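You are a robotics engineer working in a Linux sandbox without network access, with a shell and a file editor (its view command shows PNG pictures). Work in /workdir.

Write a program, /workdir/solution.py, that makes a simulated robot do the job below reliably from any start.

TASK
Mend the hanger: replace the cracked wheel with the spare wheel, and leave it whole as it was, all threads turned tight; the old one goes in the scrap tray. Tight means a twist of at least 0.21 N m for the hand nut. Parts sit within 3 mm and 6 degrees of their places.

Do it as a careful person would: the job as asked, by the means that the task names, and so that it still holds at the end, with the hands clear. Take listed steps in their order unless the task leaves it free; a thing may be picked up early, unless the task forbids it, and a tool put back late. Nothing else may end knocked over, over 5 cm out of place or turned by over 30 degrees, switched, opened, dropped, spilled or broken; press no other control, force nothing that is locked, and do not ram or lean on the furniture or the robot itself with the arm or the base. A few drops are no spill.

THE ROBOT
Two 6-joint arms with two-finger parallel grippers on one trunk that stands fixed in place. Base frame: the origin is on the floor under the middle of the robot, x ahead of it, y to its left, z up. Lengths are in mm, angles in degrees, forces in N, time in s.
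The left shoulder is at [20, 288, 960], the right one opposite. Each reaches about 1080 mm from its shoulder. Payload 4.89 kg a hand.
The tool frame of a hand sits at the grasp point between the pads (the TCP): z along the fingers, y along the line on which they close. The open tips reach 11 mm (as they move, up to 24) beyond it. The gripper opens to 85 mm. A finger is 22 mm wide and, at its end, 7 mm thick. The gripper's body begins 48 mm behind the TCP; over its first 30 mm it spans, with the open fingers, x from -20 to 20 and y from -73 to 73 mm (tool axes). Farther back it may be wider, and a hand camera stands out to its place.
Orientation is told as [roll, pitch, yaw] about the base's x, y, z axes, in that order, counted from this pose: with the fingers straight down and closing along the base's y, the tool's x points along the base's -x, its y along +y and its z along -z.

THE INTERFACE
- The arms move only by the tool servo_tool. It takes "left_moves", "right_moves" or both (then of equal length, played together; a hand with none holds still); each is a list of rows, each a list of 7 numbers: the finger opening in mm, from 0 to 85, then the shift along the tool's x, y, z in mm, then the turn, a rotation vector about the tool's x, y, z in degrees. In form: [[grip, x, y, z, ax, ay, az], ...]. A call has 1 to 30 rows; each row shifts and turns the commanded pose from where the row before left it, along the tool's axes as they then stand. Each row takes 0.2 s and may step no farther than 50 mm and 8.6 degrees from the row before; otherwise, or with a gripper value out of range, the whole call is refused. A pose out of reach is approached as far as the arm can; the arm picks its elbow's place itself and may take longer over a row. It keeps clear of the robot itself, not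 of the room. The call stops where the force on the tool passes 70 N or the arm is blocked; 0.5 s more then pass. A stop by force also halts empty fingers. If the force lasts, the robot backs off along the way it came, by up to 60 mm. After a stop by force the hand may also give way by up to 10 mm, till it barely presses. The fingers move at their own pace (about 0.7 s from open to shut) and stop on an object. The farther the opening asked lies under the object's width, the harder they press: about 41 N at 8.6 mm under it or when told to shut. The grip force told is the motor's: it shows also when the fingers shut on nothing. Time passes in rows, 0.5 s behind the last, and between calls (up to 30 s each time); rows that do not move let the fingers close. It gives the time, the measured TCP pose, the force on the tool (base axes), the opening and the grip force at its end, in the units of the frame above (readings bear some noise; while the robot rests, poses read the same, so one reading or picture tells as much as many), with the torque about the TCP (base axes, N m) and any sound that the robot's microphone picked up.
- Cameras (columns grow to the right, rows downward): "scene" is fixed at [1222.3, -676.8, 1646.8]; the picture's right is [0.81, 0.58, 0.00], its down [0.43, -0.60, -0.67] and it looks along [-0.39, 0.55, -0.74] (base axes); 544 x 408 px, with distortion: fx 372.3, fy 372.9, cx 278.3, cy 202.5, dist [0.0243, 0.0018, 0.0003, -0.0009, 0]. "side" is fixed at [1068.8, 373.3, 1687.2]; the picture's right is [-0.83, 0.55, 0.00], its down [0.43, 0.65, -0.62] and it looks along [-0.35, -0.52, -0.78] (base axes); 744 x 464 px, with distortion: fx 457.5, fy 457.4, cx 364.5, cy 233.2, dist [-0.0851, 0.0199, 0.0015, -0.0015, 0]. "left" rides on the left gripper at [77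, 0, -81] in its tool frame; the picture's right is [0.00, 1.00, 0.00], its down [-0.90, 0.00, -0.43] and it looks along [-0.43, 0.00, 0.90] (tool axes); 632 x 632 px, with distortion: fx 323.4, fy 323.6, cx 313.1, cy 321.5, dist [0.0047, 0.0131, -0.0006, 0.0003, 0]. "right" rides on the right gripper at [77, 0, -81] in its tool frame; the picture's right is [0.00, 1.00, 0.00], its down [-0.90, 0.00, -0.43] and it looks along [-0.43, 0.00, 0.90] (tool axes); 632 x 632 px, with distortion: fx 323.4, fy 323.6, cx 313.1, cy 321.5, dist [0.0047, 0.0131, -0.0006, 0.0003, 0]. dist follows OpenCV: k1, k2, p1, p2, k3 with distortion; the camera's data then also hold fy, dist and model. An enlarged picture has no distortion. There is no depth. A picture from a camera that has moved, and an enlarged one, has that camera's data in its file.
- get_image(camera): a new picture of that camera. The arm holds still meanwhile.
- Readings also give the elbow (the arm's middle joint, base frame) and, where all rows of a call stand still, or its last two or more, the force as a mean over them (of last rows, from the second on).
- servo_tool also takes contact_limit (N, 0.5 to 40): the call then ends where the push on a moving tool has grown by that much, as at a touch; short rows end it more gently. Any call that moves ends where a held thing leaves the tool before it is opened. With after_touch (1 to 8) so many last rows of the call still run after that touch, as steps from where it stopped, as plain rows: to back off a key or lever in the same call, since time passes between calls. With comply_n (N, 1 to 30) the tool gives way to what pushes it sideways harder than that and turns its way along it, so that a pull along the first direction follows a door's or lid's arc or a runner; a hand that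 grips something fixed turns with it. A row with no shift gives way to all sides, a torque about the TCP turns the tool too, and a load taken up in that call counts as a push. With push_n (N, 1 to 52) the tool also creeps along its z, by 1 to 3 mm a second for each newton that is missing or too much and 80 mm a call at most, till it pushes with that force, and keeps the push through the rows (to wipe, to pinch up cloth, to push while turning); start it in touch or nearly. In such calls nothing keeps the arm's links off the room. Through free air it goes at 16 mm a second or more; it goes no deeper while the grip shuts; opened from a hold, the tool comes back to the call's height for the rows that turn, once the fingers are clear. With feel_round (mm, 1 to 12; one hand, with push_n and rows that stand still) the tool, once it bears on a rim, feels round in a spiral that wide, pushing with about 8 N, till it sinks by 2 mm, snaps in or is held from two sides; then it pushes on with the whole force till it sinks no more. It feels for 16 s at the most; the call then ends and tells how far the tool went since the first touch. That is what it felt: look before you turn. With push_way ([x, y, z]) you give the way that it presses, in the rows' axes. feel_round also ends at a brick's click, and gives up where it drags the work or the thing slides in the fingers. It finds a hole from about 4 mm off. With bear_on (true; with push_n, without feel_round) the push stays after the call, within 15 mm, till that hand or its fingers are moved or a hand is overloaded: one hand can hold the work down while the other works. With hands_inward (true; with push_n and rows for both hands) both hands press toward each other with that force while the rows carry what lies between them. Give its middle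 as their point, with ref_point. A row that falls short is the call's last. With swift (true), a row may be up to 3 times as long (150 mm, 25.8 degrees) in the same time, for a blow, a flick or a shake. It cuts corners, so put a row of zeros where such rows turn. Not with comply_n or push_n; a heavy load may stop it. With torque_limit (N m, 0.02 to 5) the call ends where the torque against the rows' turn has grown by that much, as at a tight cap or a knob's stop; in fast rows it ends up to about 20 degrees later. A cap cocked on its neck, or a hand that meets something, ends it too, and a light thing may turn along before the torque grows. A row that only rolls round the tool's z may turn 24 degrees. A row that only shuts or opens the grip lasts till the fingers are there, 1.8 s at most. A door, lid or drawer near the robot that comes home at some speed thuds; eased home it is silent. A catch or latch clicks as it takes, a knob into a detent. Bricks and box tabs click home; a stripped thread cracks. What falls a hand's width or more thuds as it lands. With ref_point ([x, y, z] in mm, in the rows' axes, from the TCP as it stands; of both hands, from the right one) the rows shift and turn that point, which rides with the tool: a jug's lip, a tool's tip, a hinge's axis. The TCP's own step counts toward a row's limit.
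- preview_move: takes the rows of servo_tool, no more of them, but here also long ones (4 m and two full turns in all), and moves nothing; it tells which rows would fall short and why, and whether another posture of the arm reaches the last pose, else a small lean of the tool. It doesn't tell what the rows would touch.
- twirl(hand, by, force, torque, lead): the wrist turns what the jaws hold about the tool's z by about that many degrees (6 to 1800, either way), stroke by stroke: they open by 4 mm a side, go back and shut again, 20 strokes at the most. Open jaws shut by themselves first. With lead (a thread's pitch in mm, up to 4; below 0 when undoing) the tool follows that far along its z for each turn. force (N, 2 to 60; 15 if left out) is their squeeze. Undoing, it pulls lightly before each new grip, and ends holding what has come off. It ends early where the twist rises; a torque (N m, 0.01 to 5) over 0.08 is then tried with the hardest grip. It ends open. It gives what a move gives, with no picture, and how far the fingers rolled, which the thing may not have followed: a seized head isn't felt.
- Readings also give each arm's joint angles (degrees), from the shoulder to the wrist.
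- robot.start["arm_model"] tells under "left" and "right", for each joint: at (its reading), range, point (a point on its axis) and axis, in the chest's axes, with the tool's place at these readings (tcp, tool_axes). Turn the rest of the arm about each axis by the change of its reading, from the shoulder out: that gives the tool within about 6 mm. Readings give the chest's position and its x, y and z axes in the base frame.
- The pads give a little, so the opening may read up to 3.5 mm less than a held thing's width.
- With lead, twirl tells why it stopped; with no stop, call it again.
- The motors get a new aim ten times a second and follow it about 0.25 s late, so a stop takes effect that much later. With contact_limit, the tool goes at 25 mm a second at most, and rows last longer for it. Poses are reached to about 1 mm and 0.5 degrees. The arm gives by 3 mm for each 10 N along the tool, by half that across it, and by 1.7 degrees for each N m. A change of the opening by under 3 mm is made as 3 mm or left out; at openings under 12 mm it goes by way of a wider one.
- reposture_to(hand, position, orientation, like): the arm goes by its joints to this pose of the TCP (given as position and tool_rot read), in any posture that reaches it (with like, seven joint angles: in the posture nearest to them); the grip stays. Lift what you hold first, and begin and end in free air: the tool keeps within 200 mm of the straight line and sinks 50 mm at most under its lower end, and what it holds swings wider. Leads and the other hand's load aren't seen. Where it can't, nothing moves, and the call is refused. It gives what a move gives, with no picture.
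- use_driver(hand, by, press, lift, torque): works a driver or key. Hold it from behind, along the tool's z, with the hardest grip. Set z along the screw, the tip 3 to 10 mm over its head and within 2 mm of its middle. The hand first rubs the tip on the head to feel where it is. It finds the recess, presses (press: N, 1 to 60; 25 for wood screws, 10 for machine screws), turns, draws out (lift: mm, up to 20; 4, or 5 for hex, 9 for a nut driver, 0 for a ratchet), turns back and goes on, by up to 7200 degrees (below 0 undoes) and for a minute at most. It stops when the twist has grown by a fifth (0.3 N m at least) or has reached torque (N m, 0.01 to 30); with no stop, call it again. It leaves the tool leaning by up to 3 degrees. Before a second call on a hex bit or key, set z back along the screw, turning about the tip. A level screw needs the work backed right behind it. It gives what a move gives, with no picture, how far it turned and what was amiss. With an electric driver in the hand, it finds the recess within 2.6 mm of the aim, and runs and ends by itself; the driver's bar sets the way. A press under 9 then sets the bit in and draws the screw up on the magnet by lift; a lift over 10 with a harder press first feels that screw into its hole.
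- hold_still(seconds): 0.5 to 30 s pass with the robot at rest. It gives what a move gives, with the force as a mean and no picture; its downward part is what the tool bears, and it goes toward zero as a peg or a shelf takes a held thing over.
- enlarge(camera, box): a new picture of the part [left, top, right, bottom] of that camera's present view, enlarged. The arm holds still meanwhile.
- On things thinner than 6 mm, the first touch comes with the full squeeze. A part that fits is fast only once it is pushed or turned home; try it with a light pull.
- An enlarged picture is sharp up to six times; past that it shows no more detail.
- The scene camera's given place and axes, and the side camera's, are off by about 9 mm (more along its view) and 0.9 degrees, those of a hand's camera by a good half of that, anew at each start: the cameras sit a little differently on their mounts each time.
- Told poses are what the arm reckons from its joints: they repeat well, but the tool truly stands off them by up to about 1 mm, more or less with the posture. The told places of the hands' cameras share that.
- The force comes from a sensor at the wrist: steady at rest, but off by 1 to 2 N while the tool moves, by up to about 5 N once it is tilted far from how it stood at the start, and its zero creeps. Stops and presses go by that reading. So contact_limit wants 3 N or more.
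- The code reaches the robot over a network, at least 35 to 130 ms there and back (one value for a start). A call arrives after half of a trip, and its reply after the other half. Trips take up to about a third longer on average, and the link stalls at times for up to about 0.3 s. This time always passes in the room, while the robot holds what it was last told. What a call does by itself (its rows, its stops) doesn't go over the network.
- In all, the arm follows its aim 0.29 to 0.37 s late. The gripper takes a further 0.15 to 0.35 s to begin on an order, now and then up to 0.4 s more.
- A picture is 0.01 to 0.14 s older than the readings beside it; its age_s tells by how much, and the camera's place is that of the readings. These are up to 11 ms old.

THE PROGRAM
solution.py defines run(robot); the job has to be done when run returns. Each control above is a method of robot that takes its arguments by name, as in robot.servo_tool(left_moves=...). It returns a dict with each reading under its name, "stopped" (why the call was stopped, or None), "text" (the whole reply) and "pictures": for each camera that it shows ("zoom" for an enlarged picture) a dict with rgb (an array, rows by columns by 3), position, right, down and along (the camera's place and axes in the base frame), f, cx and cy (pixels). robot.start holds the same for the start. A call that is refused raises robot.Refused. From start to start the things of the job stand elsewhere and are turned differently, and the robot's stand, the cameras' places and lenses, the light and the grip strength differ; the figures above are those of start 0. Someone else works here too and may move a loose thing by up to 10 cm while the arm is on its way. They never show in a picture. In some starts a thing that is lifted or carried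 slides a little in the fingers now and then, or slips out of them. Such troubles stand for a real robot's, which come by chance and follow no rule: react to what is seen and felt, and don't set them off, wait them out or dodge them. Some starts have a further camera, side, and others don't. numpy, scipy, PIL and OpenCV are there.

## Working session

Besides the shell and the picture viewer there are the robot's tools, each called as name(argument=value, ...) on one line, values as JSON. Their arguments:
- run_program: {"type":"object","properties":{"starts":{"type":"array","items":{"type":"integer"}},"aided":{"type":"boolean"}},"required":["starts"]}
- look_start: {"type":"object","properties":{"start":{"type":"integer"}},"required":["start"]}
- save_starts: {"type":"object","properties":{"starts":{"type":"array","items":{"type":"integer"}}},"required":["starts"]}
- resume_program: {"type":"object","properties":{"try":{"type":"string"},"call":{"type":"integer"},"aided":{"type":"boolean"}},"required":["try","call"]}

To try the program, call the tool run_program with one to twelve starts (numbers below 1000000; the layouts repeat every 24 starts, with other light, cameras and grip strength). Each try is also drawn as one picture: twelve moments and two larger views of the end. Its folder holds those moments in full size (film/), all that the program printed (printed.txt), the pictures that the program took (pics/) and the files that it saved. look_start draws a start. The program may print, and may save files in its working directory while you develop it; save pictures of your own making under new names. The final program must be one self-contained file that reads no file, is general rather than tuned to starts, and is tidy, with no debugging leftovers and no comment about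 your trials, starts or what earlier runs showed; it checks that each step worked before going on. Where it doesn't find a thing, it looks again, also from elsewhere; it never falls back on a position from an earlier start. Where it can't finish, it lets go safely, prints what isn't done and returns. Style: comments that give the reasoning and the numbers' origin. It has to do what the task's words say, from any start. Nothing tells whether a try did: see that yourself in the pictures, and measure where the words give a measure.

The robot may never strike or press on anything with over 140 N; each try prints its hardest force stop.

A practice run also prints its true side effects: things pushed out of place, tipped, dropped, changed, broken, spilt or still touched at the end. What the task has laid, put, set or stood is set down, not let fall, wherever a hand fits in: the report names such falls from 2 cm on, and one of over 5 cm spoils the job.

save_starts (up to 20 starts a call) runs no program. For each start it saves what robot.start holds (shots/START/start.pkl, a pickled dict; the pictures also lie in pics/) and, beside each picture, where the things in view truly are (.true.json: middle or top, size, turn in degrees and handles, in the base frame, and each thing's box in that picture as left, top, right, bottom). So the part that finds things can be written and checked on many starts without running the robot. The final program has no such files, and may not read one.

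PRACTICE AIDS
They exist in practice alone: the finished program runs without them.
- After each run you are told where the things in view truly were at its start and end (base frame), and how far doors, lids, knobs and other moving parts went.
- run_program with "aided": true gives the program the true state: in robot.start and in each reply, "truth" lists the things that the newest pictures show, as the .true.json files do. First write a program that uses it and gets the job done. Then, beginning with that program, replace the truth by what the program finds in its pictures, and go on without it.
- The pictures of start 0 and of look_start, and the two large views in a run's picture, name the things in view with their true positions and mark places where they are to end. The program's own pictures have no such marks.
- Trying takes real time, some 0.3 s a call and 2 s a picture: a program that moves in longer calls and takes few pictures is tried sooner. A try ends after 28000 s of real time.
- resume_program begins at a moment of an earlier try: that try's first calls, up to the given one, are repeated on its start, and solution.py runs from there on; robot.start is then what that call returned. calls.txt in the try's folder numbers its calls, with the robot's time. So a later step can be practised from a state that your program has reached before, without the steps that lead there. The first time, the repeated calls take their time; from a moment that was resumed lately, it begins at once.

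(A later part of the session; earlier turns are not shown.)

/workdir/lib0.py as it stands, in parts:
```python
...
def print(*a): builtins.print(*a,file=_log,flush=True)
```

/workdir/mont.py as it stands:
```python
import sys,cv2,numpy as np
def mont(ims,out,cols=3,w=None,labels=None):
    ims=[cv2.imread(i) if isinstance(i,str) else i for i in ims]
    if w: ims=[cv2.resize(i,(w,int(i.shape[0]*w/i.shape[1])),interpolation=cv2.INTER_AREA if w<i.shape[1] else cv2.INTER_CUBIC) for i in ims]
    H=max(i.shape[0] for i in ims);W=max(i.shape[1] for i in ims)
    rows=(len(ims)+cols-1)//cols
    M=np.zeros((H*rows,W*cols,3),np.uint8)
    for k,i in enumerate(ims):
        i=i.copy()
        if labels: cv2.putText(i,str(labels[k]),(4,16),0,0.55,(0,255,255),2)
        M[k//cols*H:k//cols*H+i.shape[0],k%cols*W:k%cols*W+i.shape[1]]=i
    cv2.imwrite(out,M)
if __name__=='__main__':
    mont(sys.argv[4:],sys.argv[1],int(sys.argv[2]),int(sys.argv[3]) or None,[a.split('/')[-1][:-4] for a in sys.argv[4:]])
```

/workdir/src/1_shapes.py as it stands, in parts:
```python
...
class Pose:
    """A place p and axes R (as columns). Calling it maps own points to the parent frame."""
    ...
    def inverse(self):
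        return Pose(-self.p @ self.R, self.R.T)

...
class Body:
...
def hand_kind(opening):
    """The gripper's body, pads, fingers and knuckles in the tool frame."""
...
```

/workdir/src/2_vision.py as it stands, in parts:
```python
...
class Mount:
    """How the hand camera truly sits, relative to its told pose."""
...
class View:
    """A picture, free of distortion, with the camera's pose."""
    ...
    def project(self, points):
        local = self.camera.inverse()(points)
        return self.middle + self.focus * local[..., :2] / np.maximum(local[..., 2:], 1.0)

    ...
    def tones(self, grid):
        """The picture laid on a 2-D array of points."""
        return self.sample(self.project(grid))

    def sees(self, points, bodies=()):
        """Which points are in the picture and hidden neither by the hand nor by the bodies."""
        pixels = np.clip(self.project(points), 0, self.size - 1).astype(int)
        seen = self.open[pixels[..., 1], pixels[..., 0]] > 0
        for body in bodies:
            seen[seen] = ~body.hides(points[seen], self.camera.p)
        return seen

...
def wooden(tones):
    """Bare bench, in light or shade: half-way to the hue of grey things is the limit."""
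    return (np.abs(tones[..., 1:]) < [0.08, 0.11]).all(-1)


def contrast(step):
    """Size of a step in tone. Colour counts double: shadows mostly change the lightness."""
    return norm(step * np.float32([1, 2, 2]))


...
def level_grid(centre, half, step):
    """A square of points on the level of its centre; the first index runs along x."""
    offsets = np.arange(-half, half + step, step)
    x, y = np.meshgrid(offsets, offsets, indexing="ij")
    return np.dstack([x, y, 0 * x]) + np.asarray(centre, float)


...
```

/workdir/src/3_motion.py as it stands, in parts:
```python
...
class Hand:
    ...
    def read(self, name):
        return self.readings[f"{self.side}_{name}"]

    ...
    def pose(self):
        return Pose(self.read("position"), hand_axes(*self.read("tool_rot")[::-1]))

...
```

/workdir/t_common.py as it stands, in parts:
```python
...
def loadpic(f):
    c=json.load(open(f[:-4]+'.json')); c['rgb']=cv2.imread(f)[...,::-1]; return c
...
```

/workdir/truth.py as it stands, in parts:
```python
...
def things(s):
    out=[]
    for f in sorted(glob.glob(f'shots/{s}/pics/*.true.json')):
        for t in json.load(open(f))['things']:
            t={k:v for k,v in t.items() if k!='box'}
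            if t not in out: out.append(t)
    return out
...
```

View /workdir/runs/014_start1/film.png

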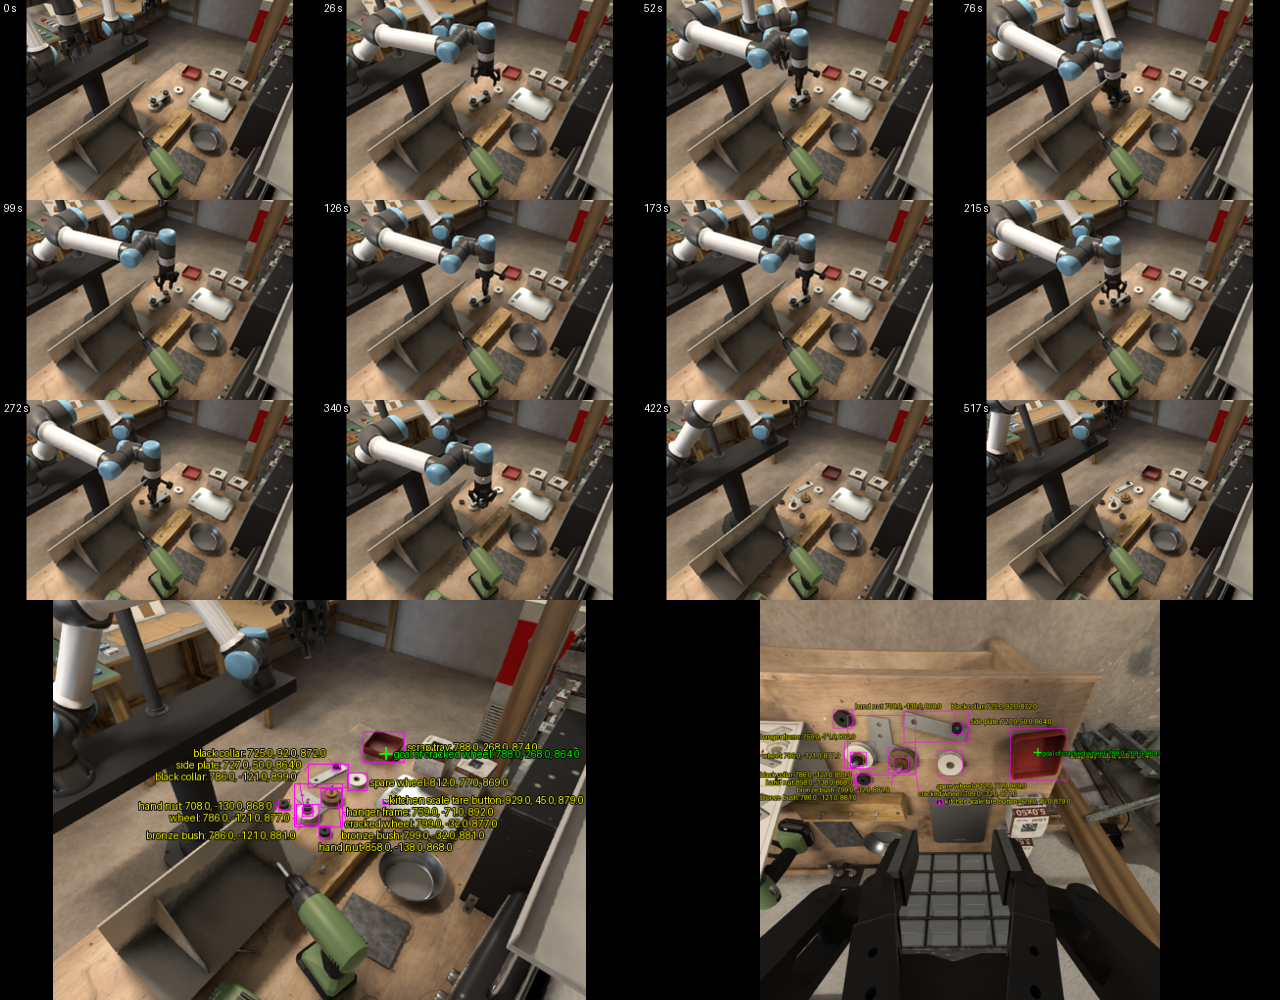

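```bash
cd /workdir && cat truth.py t7.py; nproc; python3 -c "
from truth import *
for t in things(1).values() if isinstance(things(1),dict) else things(1): print({k:t[k] for k in t if k in ('name','centre','size','yaw','top')})
"; ls shots | head -50 | tr '\n' ' '; ls runs | tr '\n' ' '
```

```text
import json,glob,pickle
def things(s):
    out=[]
    for f in sorted(glob.glob(f'shots/{s}/pics/*.true.json')):
        for t in json.load(open(f))['things']:
            t={k:v for k,v in t.items() if k!='box'}
            if t not in out: out.append(t)
    return out
if __name__=='__main__':
  for s in range(2,24):
    st=pickle.load(open(f'shots/{s}/start.pkl','rb'))
    print('==',s,len(st['pictures']))
    o=[]
    for t in sorted(things(s),key=lambda t:t['name']):
        if 'size' not in t: o.append(str(t)); continue
        if 'centre' in t and (t['name'] not in ('bronze bush','hand nut','wheel','side plate')): o.append(' '.join(map(str,[t['name'][:7],*[int(x) for x in t['centre'][:2]],'y',int(t['yaw'])]))+ (f" {t['size']} z{t['foot_top_z'][0]}" if t['name'] in('hanger frame',) and (t['size']!=[144,103,65] or t['foot_top_z'][0]!=860) else ''))
    print(' ; '.join(o))
# planners on the true layouts
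import os,sys,time
exec(''.join(open('src/'+f).read() for f in sorted(os.listdir('src')) if f[0].isdigit()))
from truth import things
note=lambda *a:None
for s in map(int,sys.argv[1:]) if sys.argv[1:] else range(24):
    T={t['name']:t for t in things(s) if 'centre' in t}
    b=Bench(); b.level=860.; F=T['hanger frame']
    b.hanger.pose=flat(flat([*F['centre'][:2],860],F['yaw'])([0,33.5,0]),F['yaw'])
    P=lambda n:flat([*T[n]['centre'][:2],860],T[n]['yaw'])
    if 'scrap tray' in T: b.tray.pose=P('scrap tray')
    else: t=[t for t in things(s) if t['name']=='scrap tray'][0]; b.tray.pose=flat([*t['top'][:2],860],t['yaw'])
    sp=Body(WHEEL,P('spare wheel')); b.parts.append(sp)
    if 'door hanger leaflet' in T: b.leaflet=P('door hanger leaflet')([[a,-96+u*.454,u*.891] for a in range(-210,211,20) for u in range(0,301,10)])
    nuts=[b.part(NUT,x) for x in STUDS]
    def sw():
        o=[]
        for n in nuts:
            try:o.append('%d..%d'%b.swing(n))
            except Mishap:o.append('NONE')
        return o
    free=sw(); h=b.stem_hold()
    b.helper=np.concatenate([Body(k,h).surface() for k in (hand_kind(ASTRIDE),WRIST)]); held=sw(); b.helper=np.empty((0,3))
    j=Job.__new__(Job); j.bench=b; j.undone={}; out=[]
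    for p in (*nuts,b.part(PLATE)): b.mount(p,None); p.pose=None
    for p,g in ((b.part(COLLAR,-45),None),(b.part(BUSH,-45),None),(b.part(CRACKED),b.tray.pose*Pose([0,0,4])),(sp,b.seat(WHEEL,-45))):
        note=lambda *a:out.append('%.0f:%d/%d'%(a[2],*np.round(a[3][:2])))
        try: j.plan_grip(p,g or b.pose_of(p))
        except Mishap: out.append('NONE')
        b.mount(p,None); p.pose=None
    print(s,free,'left',hand_angles(h)[:2].round(),int(spare_reach('left',h)),held,*out)
2
{'name': 'hanger frame', 'centre': [759.0, -71.0, 892.0], 'size': [144.0, 103.0, 65.0], 'yaw': -99.0}
{'name': 'spare wheel', 'centre': [812.0, 77.0, 869.0], 'size': [58.0, 58.0, 18.0], 'yaw': 158.0}
{'name': 'bronze bush', 'centre': [799.0, -32.0, 881.0], 'size': [30.0, 30.0, 26.0], 'yaw': -99.0}
{'name': 'wheel', 'centre': [785.0, -120.0, 877.0], 'size': [58.0, 58.0, 18.0], 'yaw': -99.0}
{'name': 'bronze bush', 'centre': [785.0, -120.0, 881.0], 'size': [30.0, 30.0, 26.0], 'yaw': -99.0}
{'name': 'black collar', 'centre': [785.0, -120.0, 899.0], 'size': [22.0, 22.0, 9.0], 'yaw': -99.0}
{'name': 'side plate', 'centre': [792.0, -76.0, 907.0], 'size': [128.0, 30.0, 8.0], 'yaw': -99.0}
{'name': 'hand nut', 'centre': [799.0, -32.0, 920.0], 'size': [30.0, 30.0, 17.0], 'yaw': -99.0}
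{'name': 'hand nut', 'centre': [785.0, -120.0, 920.0], 'size': [30.0, 30.0, 17.0], 'yaw': -99.0}
{'name': 'cracked wheel', 'centre': [799.0, -32.0, 877.0], 'size': [58.0, 58.0, 18.0], 'yaw': -99.0}
{'name': 'scrap tray', 'top': [788.0, 268.0, 864.0], 'size': [99.0, 99.0], 'yaw': -82.0}
{'name': 'door hanger leaflet', 'centre': [759.0, -404.0, 993.0], 'size': [420.0, 193.0, 265.0], 'yaw': -91.0}
{'name': 'scrap tray', 'centre': [788.0, 268.0, 874.0], 'size': [105.0, 105.0, 28.0], 'yaw': -82.0}
0 1 10 11 12 13 14 15 16 17 18 19 2 20 21 22 23 3 4 5 6 7 8 9 003_start0 004_start0 005_start0 006_start0 007_start0 008_start0 009_start24 010_start25 010_start27 010_start30 010_start35 010_start36 010_start45 011_start25 012_start0 013_start1 013_start11 013_start3 013_start6 014_start1 014_start11 014_start6 
```

```bash
cd /workdir && ls runs/014_start6/*.jpg | tr '\n' ' ' | sed 's#runs/014_start6/##g'; python3 mont.py /tmp/m.png 3 480 $(ls runs/014_start6/*_0449.jpg | tail -1) $(ls runs/014_start6/*_0478.jpg | tail -1) $(ls runs/014_start6/*_0585.jpg | tail -1) $(ls runs/014_start6/*_0625.jpg | tail -1) $(ls runs/014_start6/*_0652.jpg | tail -1) $(ls runs/014_start6/*_0754.jpg | tail -1)
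```

```text
s001_0019.jpg s002_0025.jpg s003_0029.jpg s004_0033.jpg s005_0050.jpg s006_0068.jpg s007_0082.jpg s008_0106.jpg s009_0199.jpg s010_0213.jpg s011_0313.jpg s012_0324.jpg s013_0336.jpg s014_0351.jpg s015_0364.jpg s016_0379.jpg s017_0395.jpg s018_0411.jpg s019_0426.jpg s020_0426.jpg s021_0438.jpg s022_0449.jpg s023_0449.jpg s024_0465.jpg s025_0478.jpg s026_0478.jpg s027_0508.jpg s028_0512.jpg s029_0512.jpg s030_0524.jpg s031_0528.jpg s032_0528.jpg s033_0544.jpg s034_0558.jpg s035_0558.jpg s036_0570.jpg s037_0585.jpg s038_0585.jpg s039_0614.jpg s040_0625.jpg s041_0625.jpg s042_0633.jpg s043_0633.jpg s044_0641.jpg s045_0641.jpg s046_0652.jpg s047_0734.jpg s048_0745.jpg s049_0745.jpg s050_0754.jpg s051_0762.jpg s052_0768.jpg s053_0774.jpg s054_0777.jpg s055_0784.jpg s056_0791.jpg s057_0799.jpg s058_0805.jpg s059_0808.jpg s060_0814.jpg s061_0821.jpg s062_0827.jpg s063_0833.jpg s064_0836.jpg s065_0842.jpg s066_0849.jpg s067_0855.jpg s068_0862.jpg s069_0865.jpg s070_0871.jpg s071_0878.jpg s072_0884.jpg s073_0891.jpg s074_0894.jpg 
```

View /tmp/m.png

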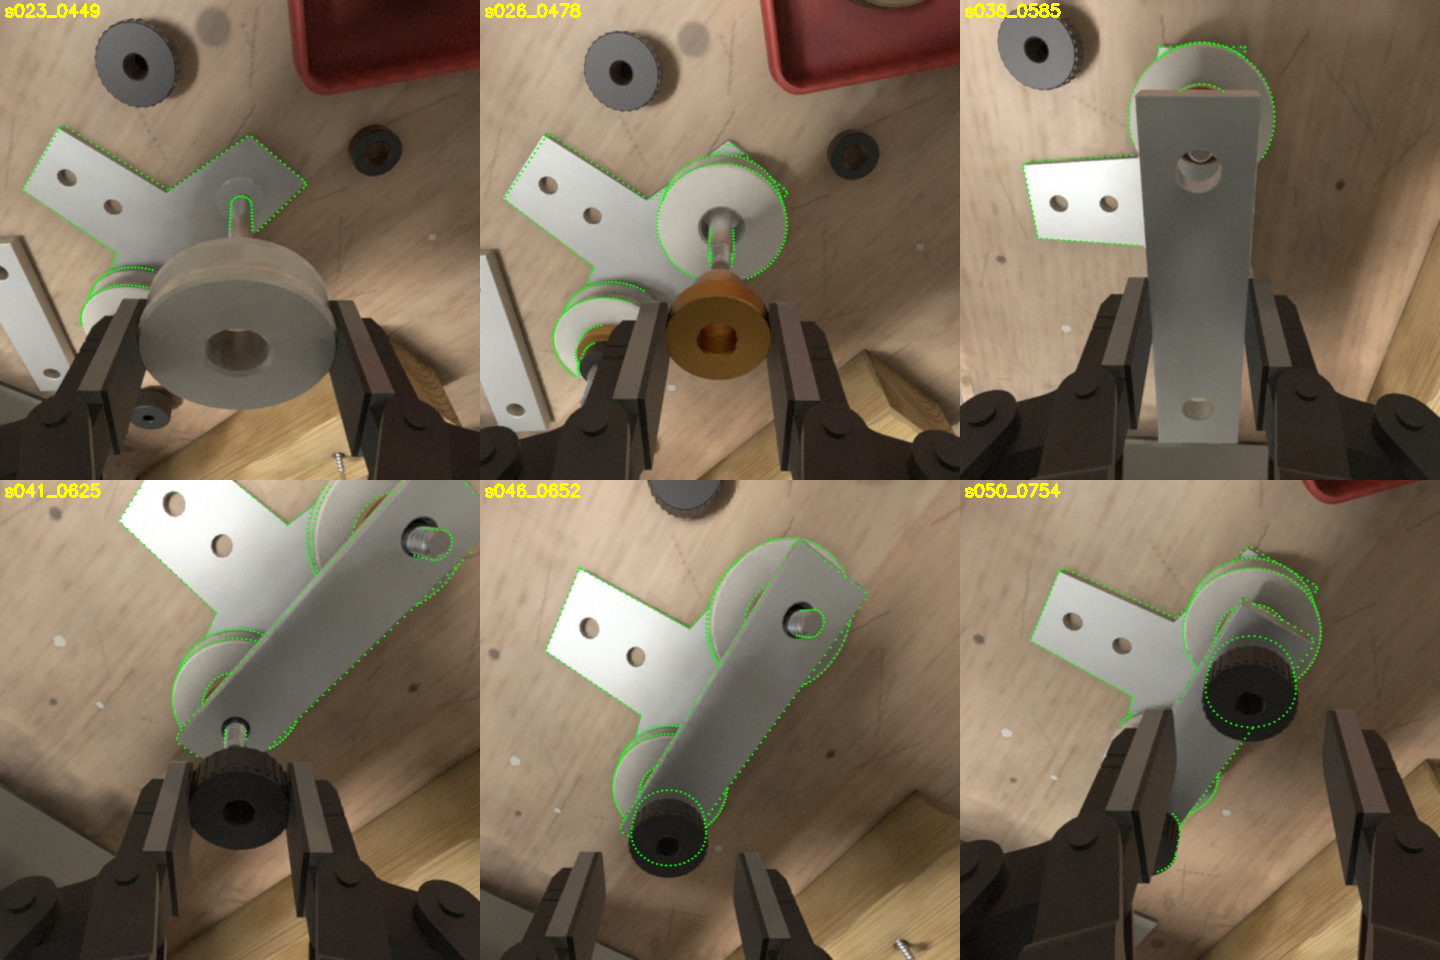

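```bash
cd /workdir && cat > t8.py <<'E'
import pickle,numpy as np,cv2
from truth import things
tiles=[]
for s in range(24):
    st=pickle.load(open(f'shots/{s}/start.pkl','rb'))
    xs=np.arange(1050,480,-2.5); ys=np.arange(400,-560,-2.5)
    X,Y=np.meshgrid(xs,ys,indexing='ij'); G=np.dstack([X,Y,0*X+860]); out=np.zeros(G.shape,np.uint8); best=np.full(X.shape,1e9)
    for c in ('left','right'):
        p=st['pictures'][c]; R=np.array([p['right'],p['down'],p['along']]); L=(G-p['position'])@R.T
        u=p['cx']+p['f']*L[...,0]/L[...,2]; v=p['cy']+p['f']*L[...,1]/L[...,2]
        im=cv2.remap(np.array(p['rgb'],np.uint8),np.float32(u),np.float32(v),1)
        d=np.abs(u-316); m=d<best; out[m]=im[m]; best=np.minimum(best,d)
    out=out[...,::-1].copy()
    for x in (600,700,800): cv2.line(out,(0,int((1050-x)/2.5)),(12,int((1050-x)/2.5)),(0,255,255))
    cv2.putText(out,str(s),(2,14),0,.5,(0,255,255))
    tiles.append(out[60:])
cv2.imwrite('/tmp/m.png',np.vstack([np.hstack(tiles[i:i+4]) for i in range(0,24,4)]))
E
python3 t8.py; python3 - <<'E'
import sys; sys.path.insert(0,'/workdir')
import os; os.chdir('/workdir')
from truth import things
for s in range(24):
    T={t['name']:t for t in things(s) if 'centre' in t}
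    g=lambda n:(' '.join('%d'%v for v in (*T[n]['centre'][:2],T[n]['yaw'])) if n in T else '-')
    print(s,'| plate',g('side plate'),'| spare',g('spare wheel'),'| tray',g('scrap tray'),'| leaf',g('door hanger leaflet'))
E
```

```text
0 | plate 830 -103 -91 | spare 799 37 69 | tray 796 186 -87 | leaf 807 -447 -91
1 | plate 792 -76 -99 | spare 812 77 158 | tray 788 268 -82 | leaf 759 -404 -91
2 | plate 731 -147 -92 | spare 580 -109 13 | tray 662 56 -58 | leaf 665 -623 -88
3 | plate 815 -74 -95 | spare 866 -268 -54 | tray 883 116 -90 | leaf 817 -577 -94
4 | plate 812 -128 -81 | spare 776 33 11 | tray 809 172 -89 | leaf 815 -512 -91
5 | plate 714 -168 -77 | spare 799 -12 -137 | tray 688 157 -86 | leaf 713 -520 -88
6 | plate 837 -231 -89 | spare 930 -185 -103 | tray - | leaf 823 -627 -88
7 | plate 846 -256 -84 | spare 824 -117 70 | tray - | leaf -
8 | plate 741 -97 -72 | spare 783 47 -74 | tray 711 191 -125 | leaf 726 -440 -91
9 | plate 711 -53 -80 | spare 792 -222 -139 | tray 718 166 118 | leaf 721 -525 -91
10 | plate 838 -165 -108 | spare 897 7 -166 | tray 781 141 -67 | leaf 825 -560 -92
11 | plate 871 -93 -82 | spare 765 111 -93 | tray 888 112 -100 | leaf 873 -436 -93
12 | plate 812 -203 -74 | spare 753 -61 155 | tray 798 71 -107 | leaf 776 -527 -88
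13 | plate 818 -72 -85 | spare 755 57 19 | tray 734 234 -84 | leaf 764 -437 -86
14 | plate 863 -255 -111 | spare 795 -98 -93 | tray 861 31 -100 | leaf 813 -635 -92
15 | plate 799 -261 -86 | spare 865 -89 -114 | tray 829 63 -73 | leaf -
16 | plate 855 -73 -83 | spare 877 -211 164 | tray - | leaf 812 -480 -90
17 | plate 861 -154 -64 | spare 740 24 -124 | tray 863 79 -98 | leaf 821 -597 -93
18 | plate 723 -121 -93 | spare 627 43 74 | tray 773 70 -19 | leaf 714 -479 -94
19 | plate 836 -116 -101 | spare 725 32 80 | tray - | leaf -
20 | plate 759 -210 -97 | spare 716 -23 -57 | tray 839 110 -93 | leaf 764 -615 -93
21 | plate 721 -215 -125 | spare 727 -39 -134 | tray - | leaf 722 -547 -87
22 | plate 722 -113 -93 | spare 630 19 10 | tray 722 202 -79 | leaf 669 -461 -94
23 | plate 857 -165 -71 | spare 875 70 53 | tray - | leaf 809 -503 -91
```

View /tmp/m.png

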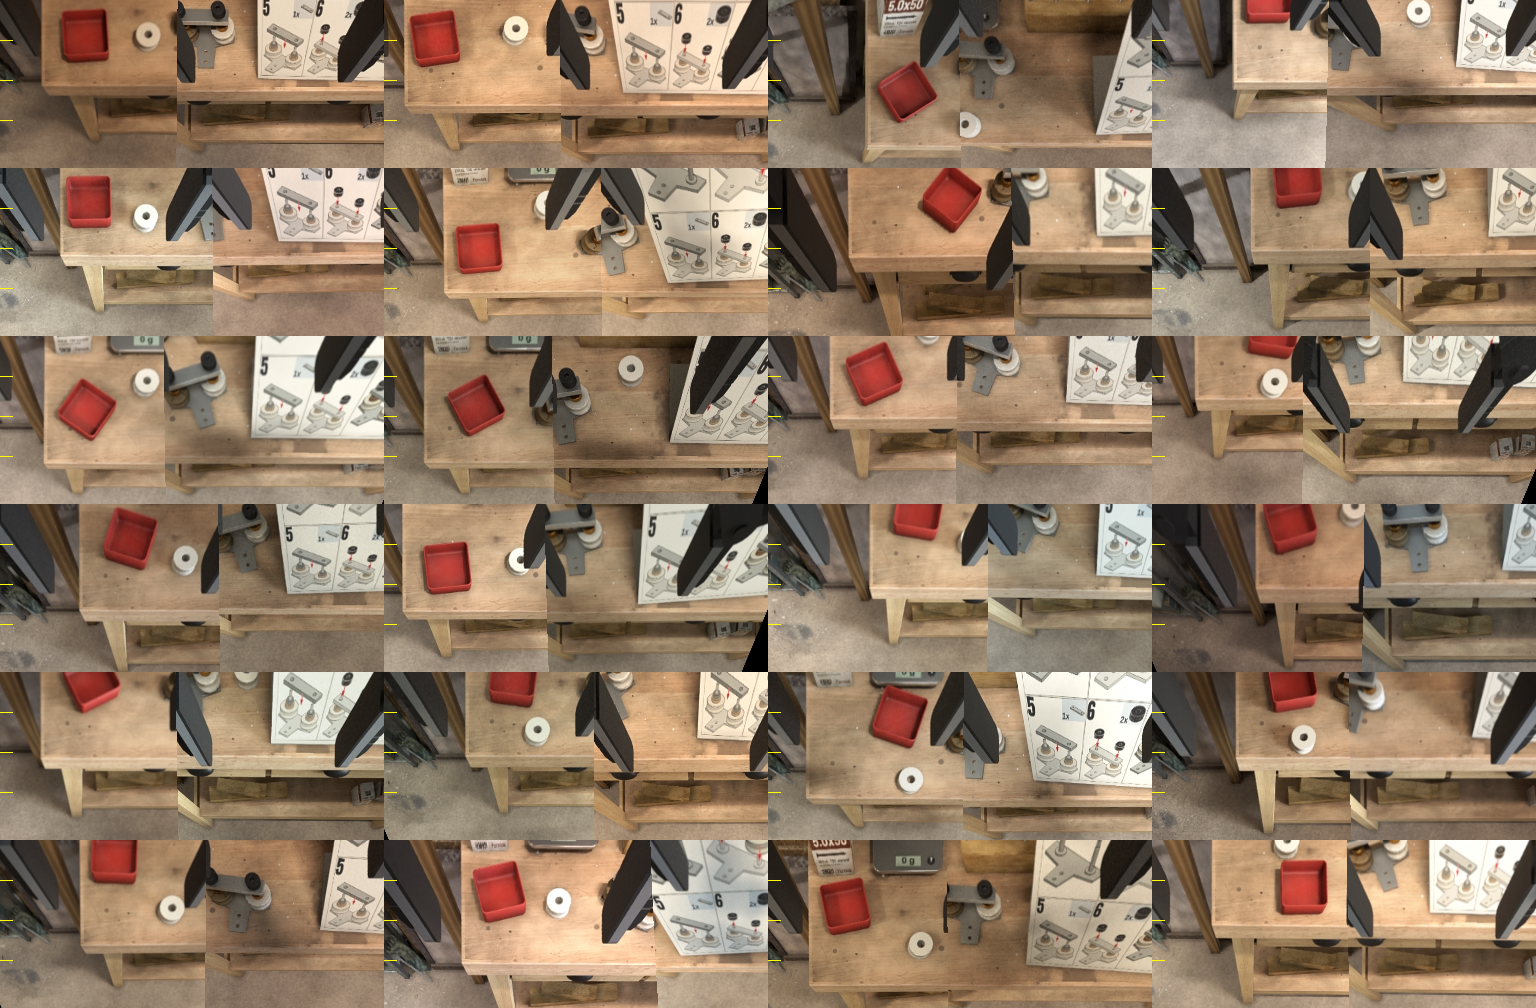

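```bash
cd /workdir && cat t_common.py; ls runs/014_start1/pics | head -30 | tr '\n' ' '; cat runs/014_start1/pics/$(ls runs/014_start1/pics | grep json | sed -n 12p) | head -c 900; sed -n 1,30p runs/014_start1/calls.txt | tr '\n' ';'
```

```text
import pickle,glob,json,cv2,numpy as np
def loadpic(f):
    c=json.load(open(f[:-4]+'.json')); c['rgb']=cv2.imread(f)[...,::-1]; return c
def draw(v,bodies,others=(),k=1):
    im=cv2.resize(np.ascontiguousarray(v.rgb[...,::-1]),None,fx=k,fy=k,interpolation=cv2.INTER_CUBIC)
    im=(255*(im/255.)**0.7).astype(np.uint8)
    for b in bodies:
        p,n=v.edges(b,[*others,*bodies])
        for u in v.project(b.pose(p)): cv2.circle(im,tuple(np.round(((u+.5)*k-.5)*16).astype(int).tolist()),16,(0,255,0),-1,cv2.LINE_AA,4)
    return im
000_left.json 000_left.png 000_right.json 000_right.png 000_scene.json 000_scene.png 000_side.json 000_side.png 001_right.json 001_right.png 006_right.json 006_right.png 008_right.json 008_right.png 011_right.json 011_right.png 015_right.json 015_right.png 016_zoom.json 016_zoom.png 020_zoom.json 020_zoom.png 024_zoom.json 024_zoom.png 027_zoom.json 027_zoom.png 037_zoom.json 037_zoom.png 051_zoom.json 051_zoom.png {"position": [766.9, 29.6, 1078.3], "right": [0.9057, 0.424, 0.0016], "down": [0.3819, -0.8173, 0.4313], "along": [0.1843, -0.39, -0.9022], "f": 678.4, "cx": 394.3, "cy": 277.1, "age_s": 0.031}1 0.1 s get_image;2 2.2 s servo_tool;3 3.7 s servo_tool;4 5.2 s servo_tool;5 5.3 s get_image;6 7.2 s servo_tool;7 7.3 s get_image;8 9.2 s servo_tool;9 10.2 s servo_tool;10 10.2 s get_image;11 14.8 s servo_tool;12 16.6 s servo_tool;13 16.7 s get_image;14 16.9 s enlarge;15 21.2 s servo_tool;16 22.4 s servo_tool;17 22.5 s enlarge;18 25.5 s servo_tool;19 26.5 s servo_tool;20 26.6 s enlarge;21 29.3 s servo_tool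;22 30.3 s servo_tool;23 30.4 s enlarge;24 32.9 s servo_tool;25 33.9 s servo_tool;26 37.1 s servo_tool;27 38.1 s servo_tool;28 44.5 s servo_tool;29 48.7 s servo_tool;30 48.8 s enlarge;
```

```bash
cd /workdir && cat > t9.py <<'E'
import os,sys
exec(''.join(open('src/'+f).read() for f in sorted(os.listdir('src')) if f[0].isdigit()))
from t_common import *
note=lambda *a:None
def mk(f):
    c=loadpic(f); m=Mount()
    cam=Pose(c['position'],np.column_stack([c[k] for k in('right','down','along')]))
    rel=Pose([77,0,-81],np.column_stack([[0,1,0],[-.9,0,-.43],[-.43,0,.9]]))
    return View(c,m,Body(hand_kind(85),cam*rel.inverse()))
rows=[]
for run,c in (('014_start1',(792,-76)),('014_start6',(837,-231)),('014_start11',(871,-93))):
    g=level_grid([*c,860],250,1.5)[::-1,::-1]
    v=mk(f'runs/{run}/pics/'+sorted(x for x in os.listdir(f'runs/{run}/pics') if x.endswith('right.png'))[5])
    im=cv2.remap(v.rgb,np.float32(v.project(g)),None,1)[...,::-1]
    t=v.tones(g); w=wooden(t)&v.sees(g)
    sp=contrast(t-cv2.medianBlur(t,5))
    rows.append(np.hstack([im,np.dstack([w*255]*3).astype(np.uint8),np.dstack([np.clip(sp*600,0,255)]*3).astype(np.uint8)]))
cv2.imwrite('/tmp/m.png',cv2.resize(np.vstack(rows),None,fx=1.3,fy=1.3))
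E
python3 t9.py
```

```text
(no output)
```

View /tmp/m.png

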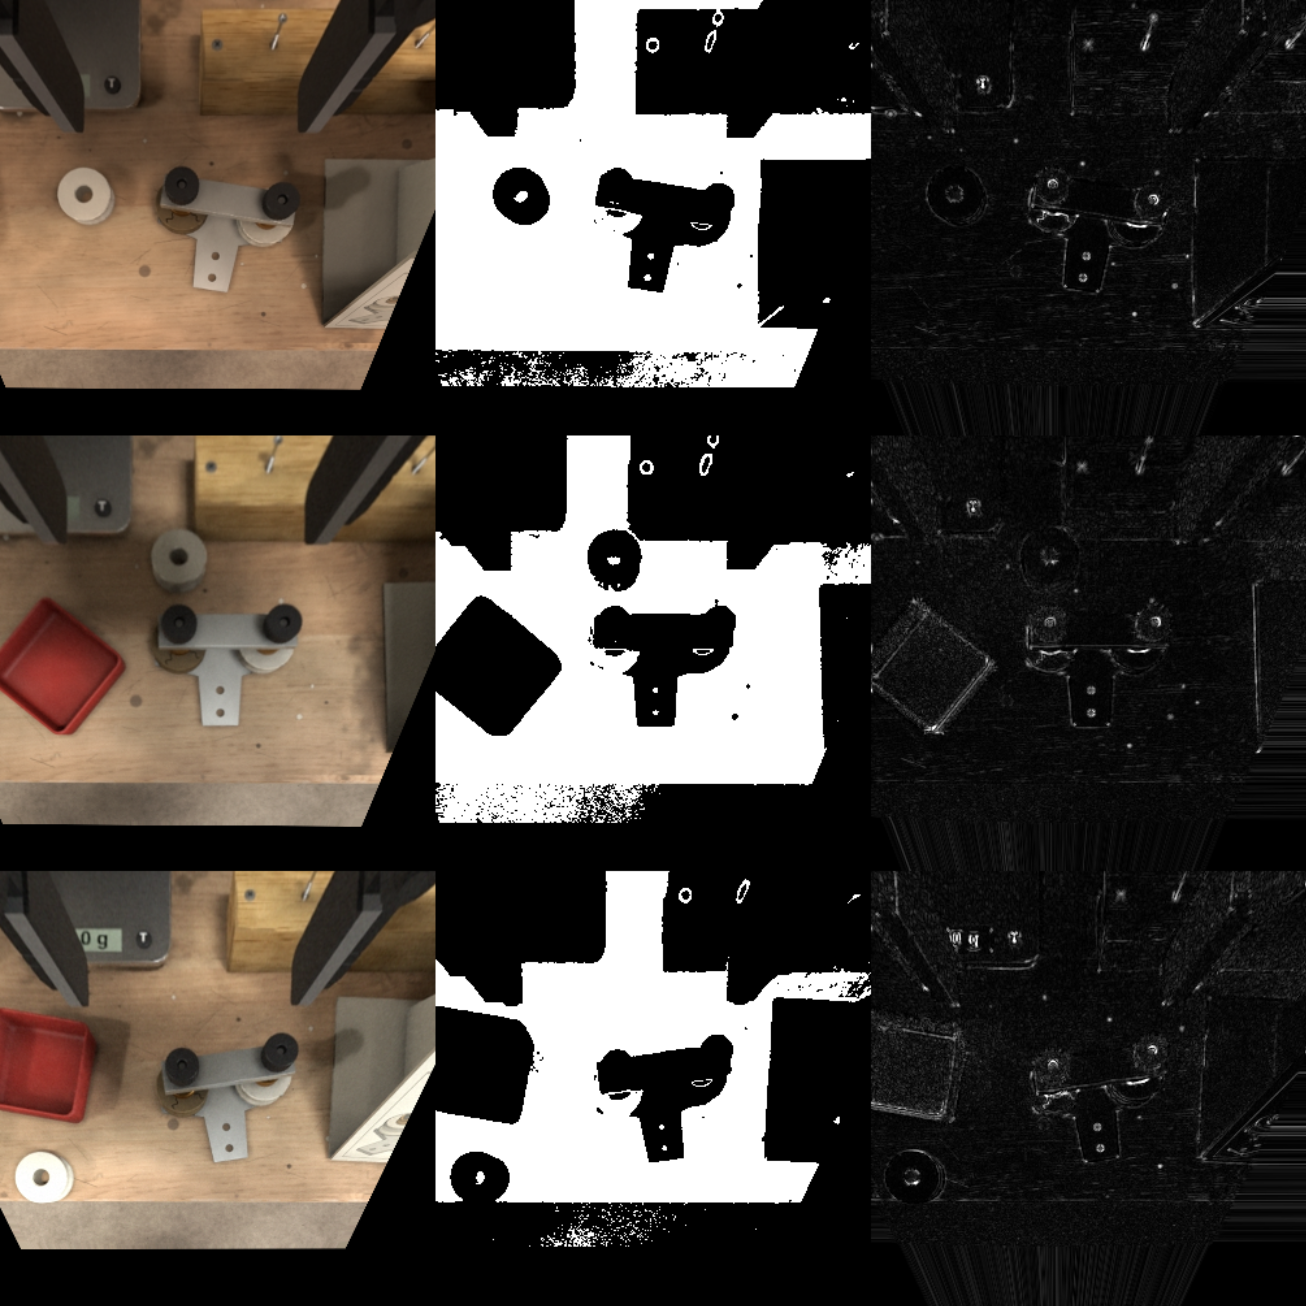

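```bash
cd /workdir && grep -o "('[a-z ]*screw[^)]*)" runs/014_start1/log.txt | sort | uniq -c | head; grep -l -r "stray" shots/*/pics/*.json runs/*/printed.txt runs/*/log.txt 2>/dev/null | head; grep -h -o '"name": "[^"]*"' shots/*/pics/*.true.json | sort | uniq -c; grep -n "stop " runs/013_start1/log.txt | grep -v asked | cut -c1-220; python3 -c "
import cv2,numpy as np
a=cv2.imread('runs/014_start1/film/00_0s.png');b=cv2.imread('runs/014_start1/film/11_517s.png');print(a.shape)
d=cv2.absdiff(a,b)*4
cv2.imwrite('/tmp/m.png',cv2.resize(np.hstack([a,b,np.clip(cv2.absdiff(a,b).astype(int)*4,0,255).astype(np.uint8)]),None,fx=1,fy=1))"
```

```text
      1 ('screw box', [957.0, 279.0, 903.0], 0)
    148 "name": "black collar"
    192 "name": "bronze bush"
     96 "name": "cracked wheel"
     84 "name": "door hanger leaflet"
      8 "name": "driver chuck"
    192 "name": "hand nut"
     96 "name": "hanger frame"
      8 "name": "kitchen scale tare button"
     16 "name": "left started screw"
     24 "name": "middle started screw"
     16 "name": "right started screw"
    168 "name": "scrap tray"
      8 "name": "screw box"
     96 "name": "side plate"
     96 "name": "spare wheel"
     12 "name": "thick screw"
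     96 "name": "wheel"
80:380.9    stop right [863.4, -110.4, 941.4] [-0.2, 0.8, -2.8] [-0.11, -0.02, -0.04] stopped in row 14 (right hand): the arm was blocked (forearm on something outside); the commanded pose is now the measured one
84:388.4    stop right [861.3, -111.0, 941.0] [-0.5, 0.5, -2.0] [-0.06, -0.03, -0.05] stopped in row 14 (right hand): the arm was blocked (forearm on something outside); the commanded pose is now the measured one
88:395.4    stop right [866.5, -110.4, 921.4] [-0.6, -0.1, -0.5] [0.01, -0.04, -0.01] stopped in row 15 (right hand): the arm was blocked (forearm on something outside); the commanded pose is now the measured one
(400, 640, 3)
```

View /tmp/m.png

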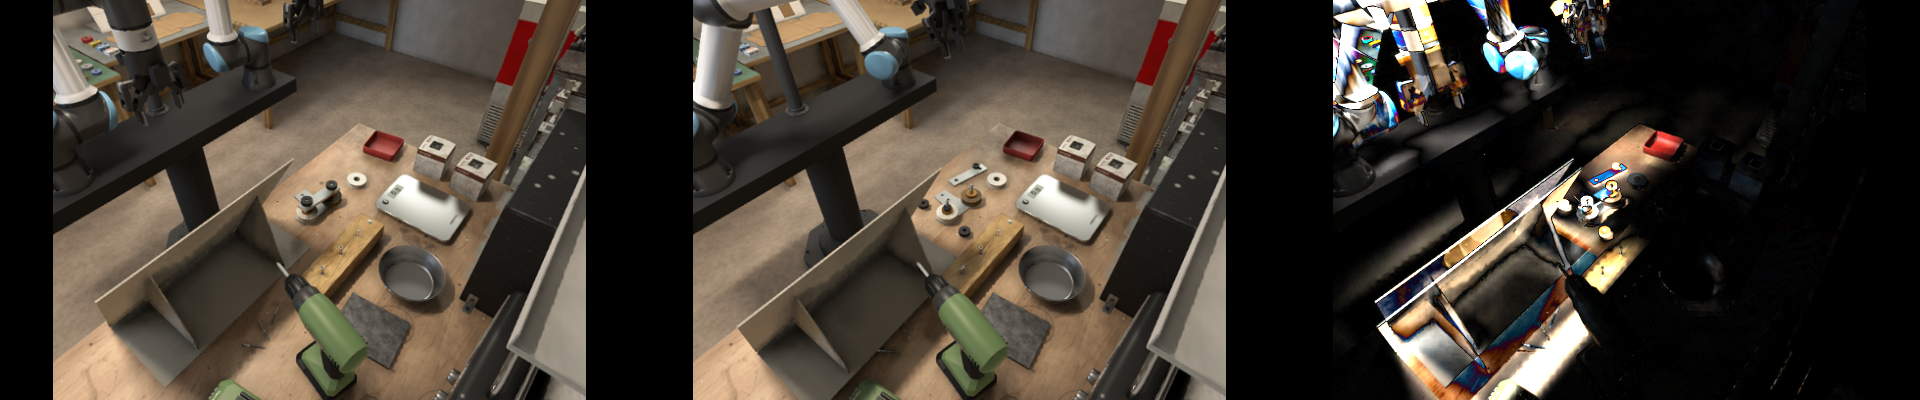

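```bash
cd /workdir && python3 -c "
import cv2,numpy as np,glob
for r in ('014_start1','011_start25','014_start11','014_start6'):
    fs=sorted(glob.glob(f'runs/{r}/film/*.png')); a=cv2.imread(fs[0],0)
    if r in('014_start1','011_start25'):
      T=a[290:330,90:160]
      print(r,[(f.split('_')[-1][:-4],tuple(np.array(cv2.minMaxLoc(cv2.matchTemplate(cv2.imread(f,0),T,cv2.TM_CCOEFF_NORMED))[3])-(90,290))) for f in fs])
" | sed 's/np.int64//g'; python3 mont.py /tmp/m.png 2 800 runs/014_start1/film/0[3789]*.png; grep -n -i -E 'leant|touch|brush' runs/01[34]*/log.txt | grep -v 'first touch' | cut -c1-200 | head; grep -E 'twist' runs/014_start1/log.txt | sed -n '1p;15,40p' | cut -c1-110; python3 -c "
import pickle; s=pickle.load(open('shots/1/start.pkl','rb')); m=s['arm_model']['right']
print(m)"
```

```text
014_start1 [('0s', ((0), (0))), ('26s', ((0), (0))), ('52s', ((0), (0))), ('76s', ((0), (0))), ('99s', ((0), (0))), ('126s', ((0), (0))), ('173s', ((0), (0))), ('215s', ((0), (0))), ('272s', ((0), (0))), ('340s', ((0), (0))), ('422s', ((4), (23))), ('517s', ((4), (23)))]
011_start25 [('0s', ((0), (0))), ('11s', ((0), (0))), ('17s', ((0), (0))), ('29s', ((0), (0))), ('41s', ((0), (0))), ('52s', ((0), (0))), ('58s', ((0), (0))), ('70s', ((0), (0))), ('81s', ((0), (0))), ('93s', ((0), (0))), ('98s', ((0), (0))), ('110s', ((0), (0)))]
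runs/014_start1/log.txt:73:347.5    text ['the right forearm leant on something, up to 85 N', 'hardest press of base, trunk or arm so far: 77 N', 'stops so far: 1']
74.1    twist 60 [785.0, -120.2, 939.0] [-1.1, 3.2, 1.5] [-0.01, 0.03, -0.04] 29.5
195.9    twist 2503 [798.6, -31.1, 947.2] [-0.6, 0.0, 0.3] [-0.03, -0.05, -0.02] 30.0
225.1    twist 171 [786.0, -120.6, 939.9] [0.1, 0.4, 0.0] [-0.05, -0.05, -0.04] 30.0
230.8    twist 284 [785.9, -120.4, 939.4] [0.0, 0.5, 0.6] [-0.06, 0.0, -0.05] 30.0
236.2    twist 395 [785.8, -120.3, 940.5] [-0.8, 0.1, 0.0] [-0.02, -0.07, -0.08] 30.0
241.4    twist 508 [785.9, -120.3, 940.9] [0.3, 0.1, 0.4] [0.0, 0.03, -0.07] 30.0
246.8    twist 620 [785.7, -120.3, 941.3] [-0.2, 0.3, 0.2] [-0.06, -0.04, -0.05] 30.0
252.2    twist 732 [786.2, -120.3, 940.6] [-0.3, -0.2, 0.2] [0.01, -0.03, -0.07] 30.0
257.8    twist 844 [786.0, -120.5, 942.0] [0.1, 0.3, 0.4] [-0.02, 0.01, -0.08] 30.0
263.1    twist 955 [786.1, -120.4, 942.3] [-0.2, 0.2, 0.4] [-0.02, -0.04, -0.06] 30.0
268.5    twist 1067 [786.0, -120.3, 942.6] [-0.3, 0.2, 0.3] [-0.03, -0.05, -0.07] 30.0
274.1    twist 1179 [786.0, -120.5, 942.9] [-0.7, 0.2, -0.1] [-0.01, -0.12, -0.08] 30.0
279.6    twist 1291 [786.1, -120.6, 943.2] [0.3, 0.4, 0.1] [-0.04, 0.03, -0.08] 30.0
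285.0    twist 1403 [786.1, -120.6, 943.6] [-0.2, 0.5, -0.2] [-0.06, -0.02, -0.07] 30.0
290.4    twist 1515 [786.1, -120.5, 944.0] [-0.4, -0.1, -0.1] [0.02, -0.01, -0.07] 30.0
295.8    twist 1627 [786.1, -120.3, 944.8] [-0.5, 0.5, 0.3] [-0.08, -0.04, -0.08] 30.0
301.0    twist 1739 [786.3, -120.4, 944.9] [0.2, 0.5, 0.7] [-0.06, 0.02, -0.08] 30.0
306.9    twist 1851 [786.3, -120.3, 945.1] [0.5, 0.5, 0.4] [-0.07, 0.08, -0.09] 30.0
312.5    twist 1963 [786.1, -120.5, 945.8] [-0.2, -0.1, 0.4] [0.01, -0.03, -0.06] 30.0
318.3    twist 2075 [786.1, -120.5, 946.2] [0.0, 0.4, 0.1] [-0.05, -0.02, -0.07] 30.0
323.7    twist 2188 [786.1, -120.2, 946.3] [-0.9, 0.2, 0.3] [-0.03, -0.1, -0.05] 30.0
329.1    twist 2300 [786.1, -120.1, 946.8] [-0.2, 0.3, 0.0] [-0.05, -0.01, -0.03] 30.0
334.5    twist 2412 [785.5, -120.0, 946.9] [-0.4, 0.1, 0.2] [-0.01, -0.04, -0.03] 30.0
{'at': [1.98, -7.66, 0.0, 96.53, 88.88, 90.0, 1.95], 'range': [[-170.0, 170.0], [-95.0, 112.0], [0.0, 0.0], [2.0, 164.0], [-66.0, 273.0], [-170.0, 170.0], [-175.0, 175.0]], 'point': [[60.0, -420.0, 0.0], [55.2, -282.1, 0.0], [55.2, -282.1, 0.0], [3.1, -415.0, 421.2], [394.8, -401.4, 428.9], [390.4, -274.5, 428.9], [490.4, -271.0, 329.0]], 'axis': [[0.0, 0.0, 1.0], [-0.0346, 0.9994, 0.0], [0.0, 0.0, 0.0], [-0.0346, 0.9994, 0.0], [0.0346, -0.9994, 0.0], [-0.9994, -0.0346, -0.0002], [0.0002, 0.0, -1.0]], 'slides': [False, False, False, False, False, False, False], 'tcp': [490.4, -271.0, 186.9], 'tool_axes': [[-1.0, -0.0006, -0.0002], [-0.0006, 1.0, 0.0], [0.0002, 0.0, -1.0]]}
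```

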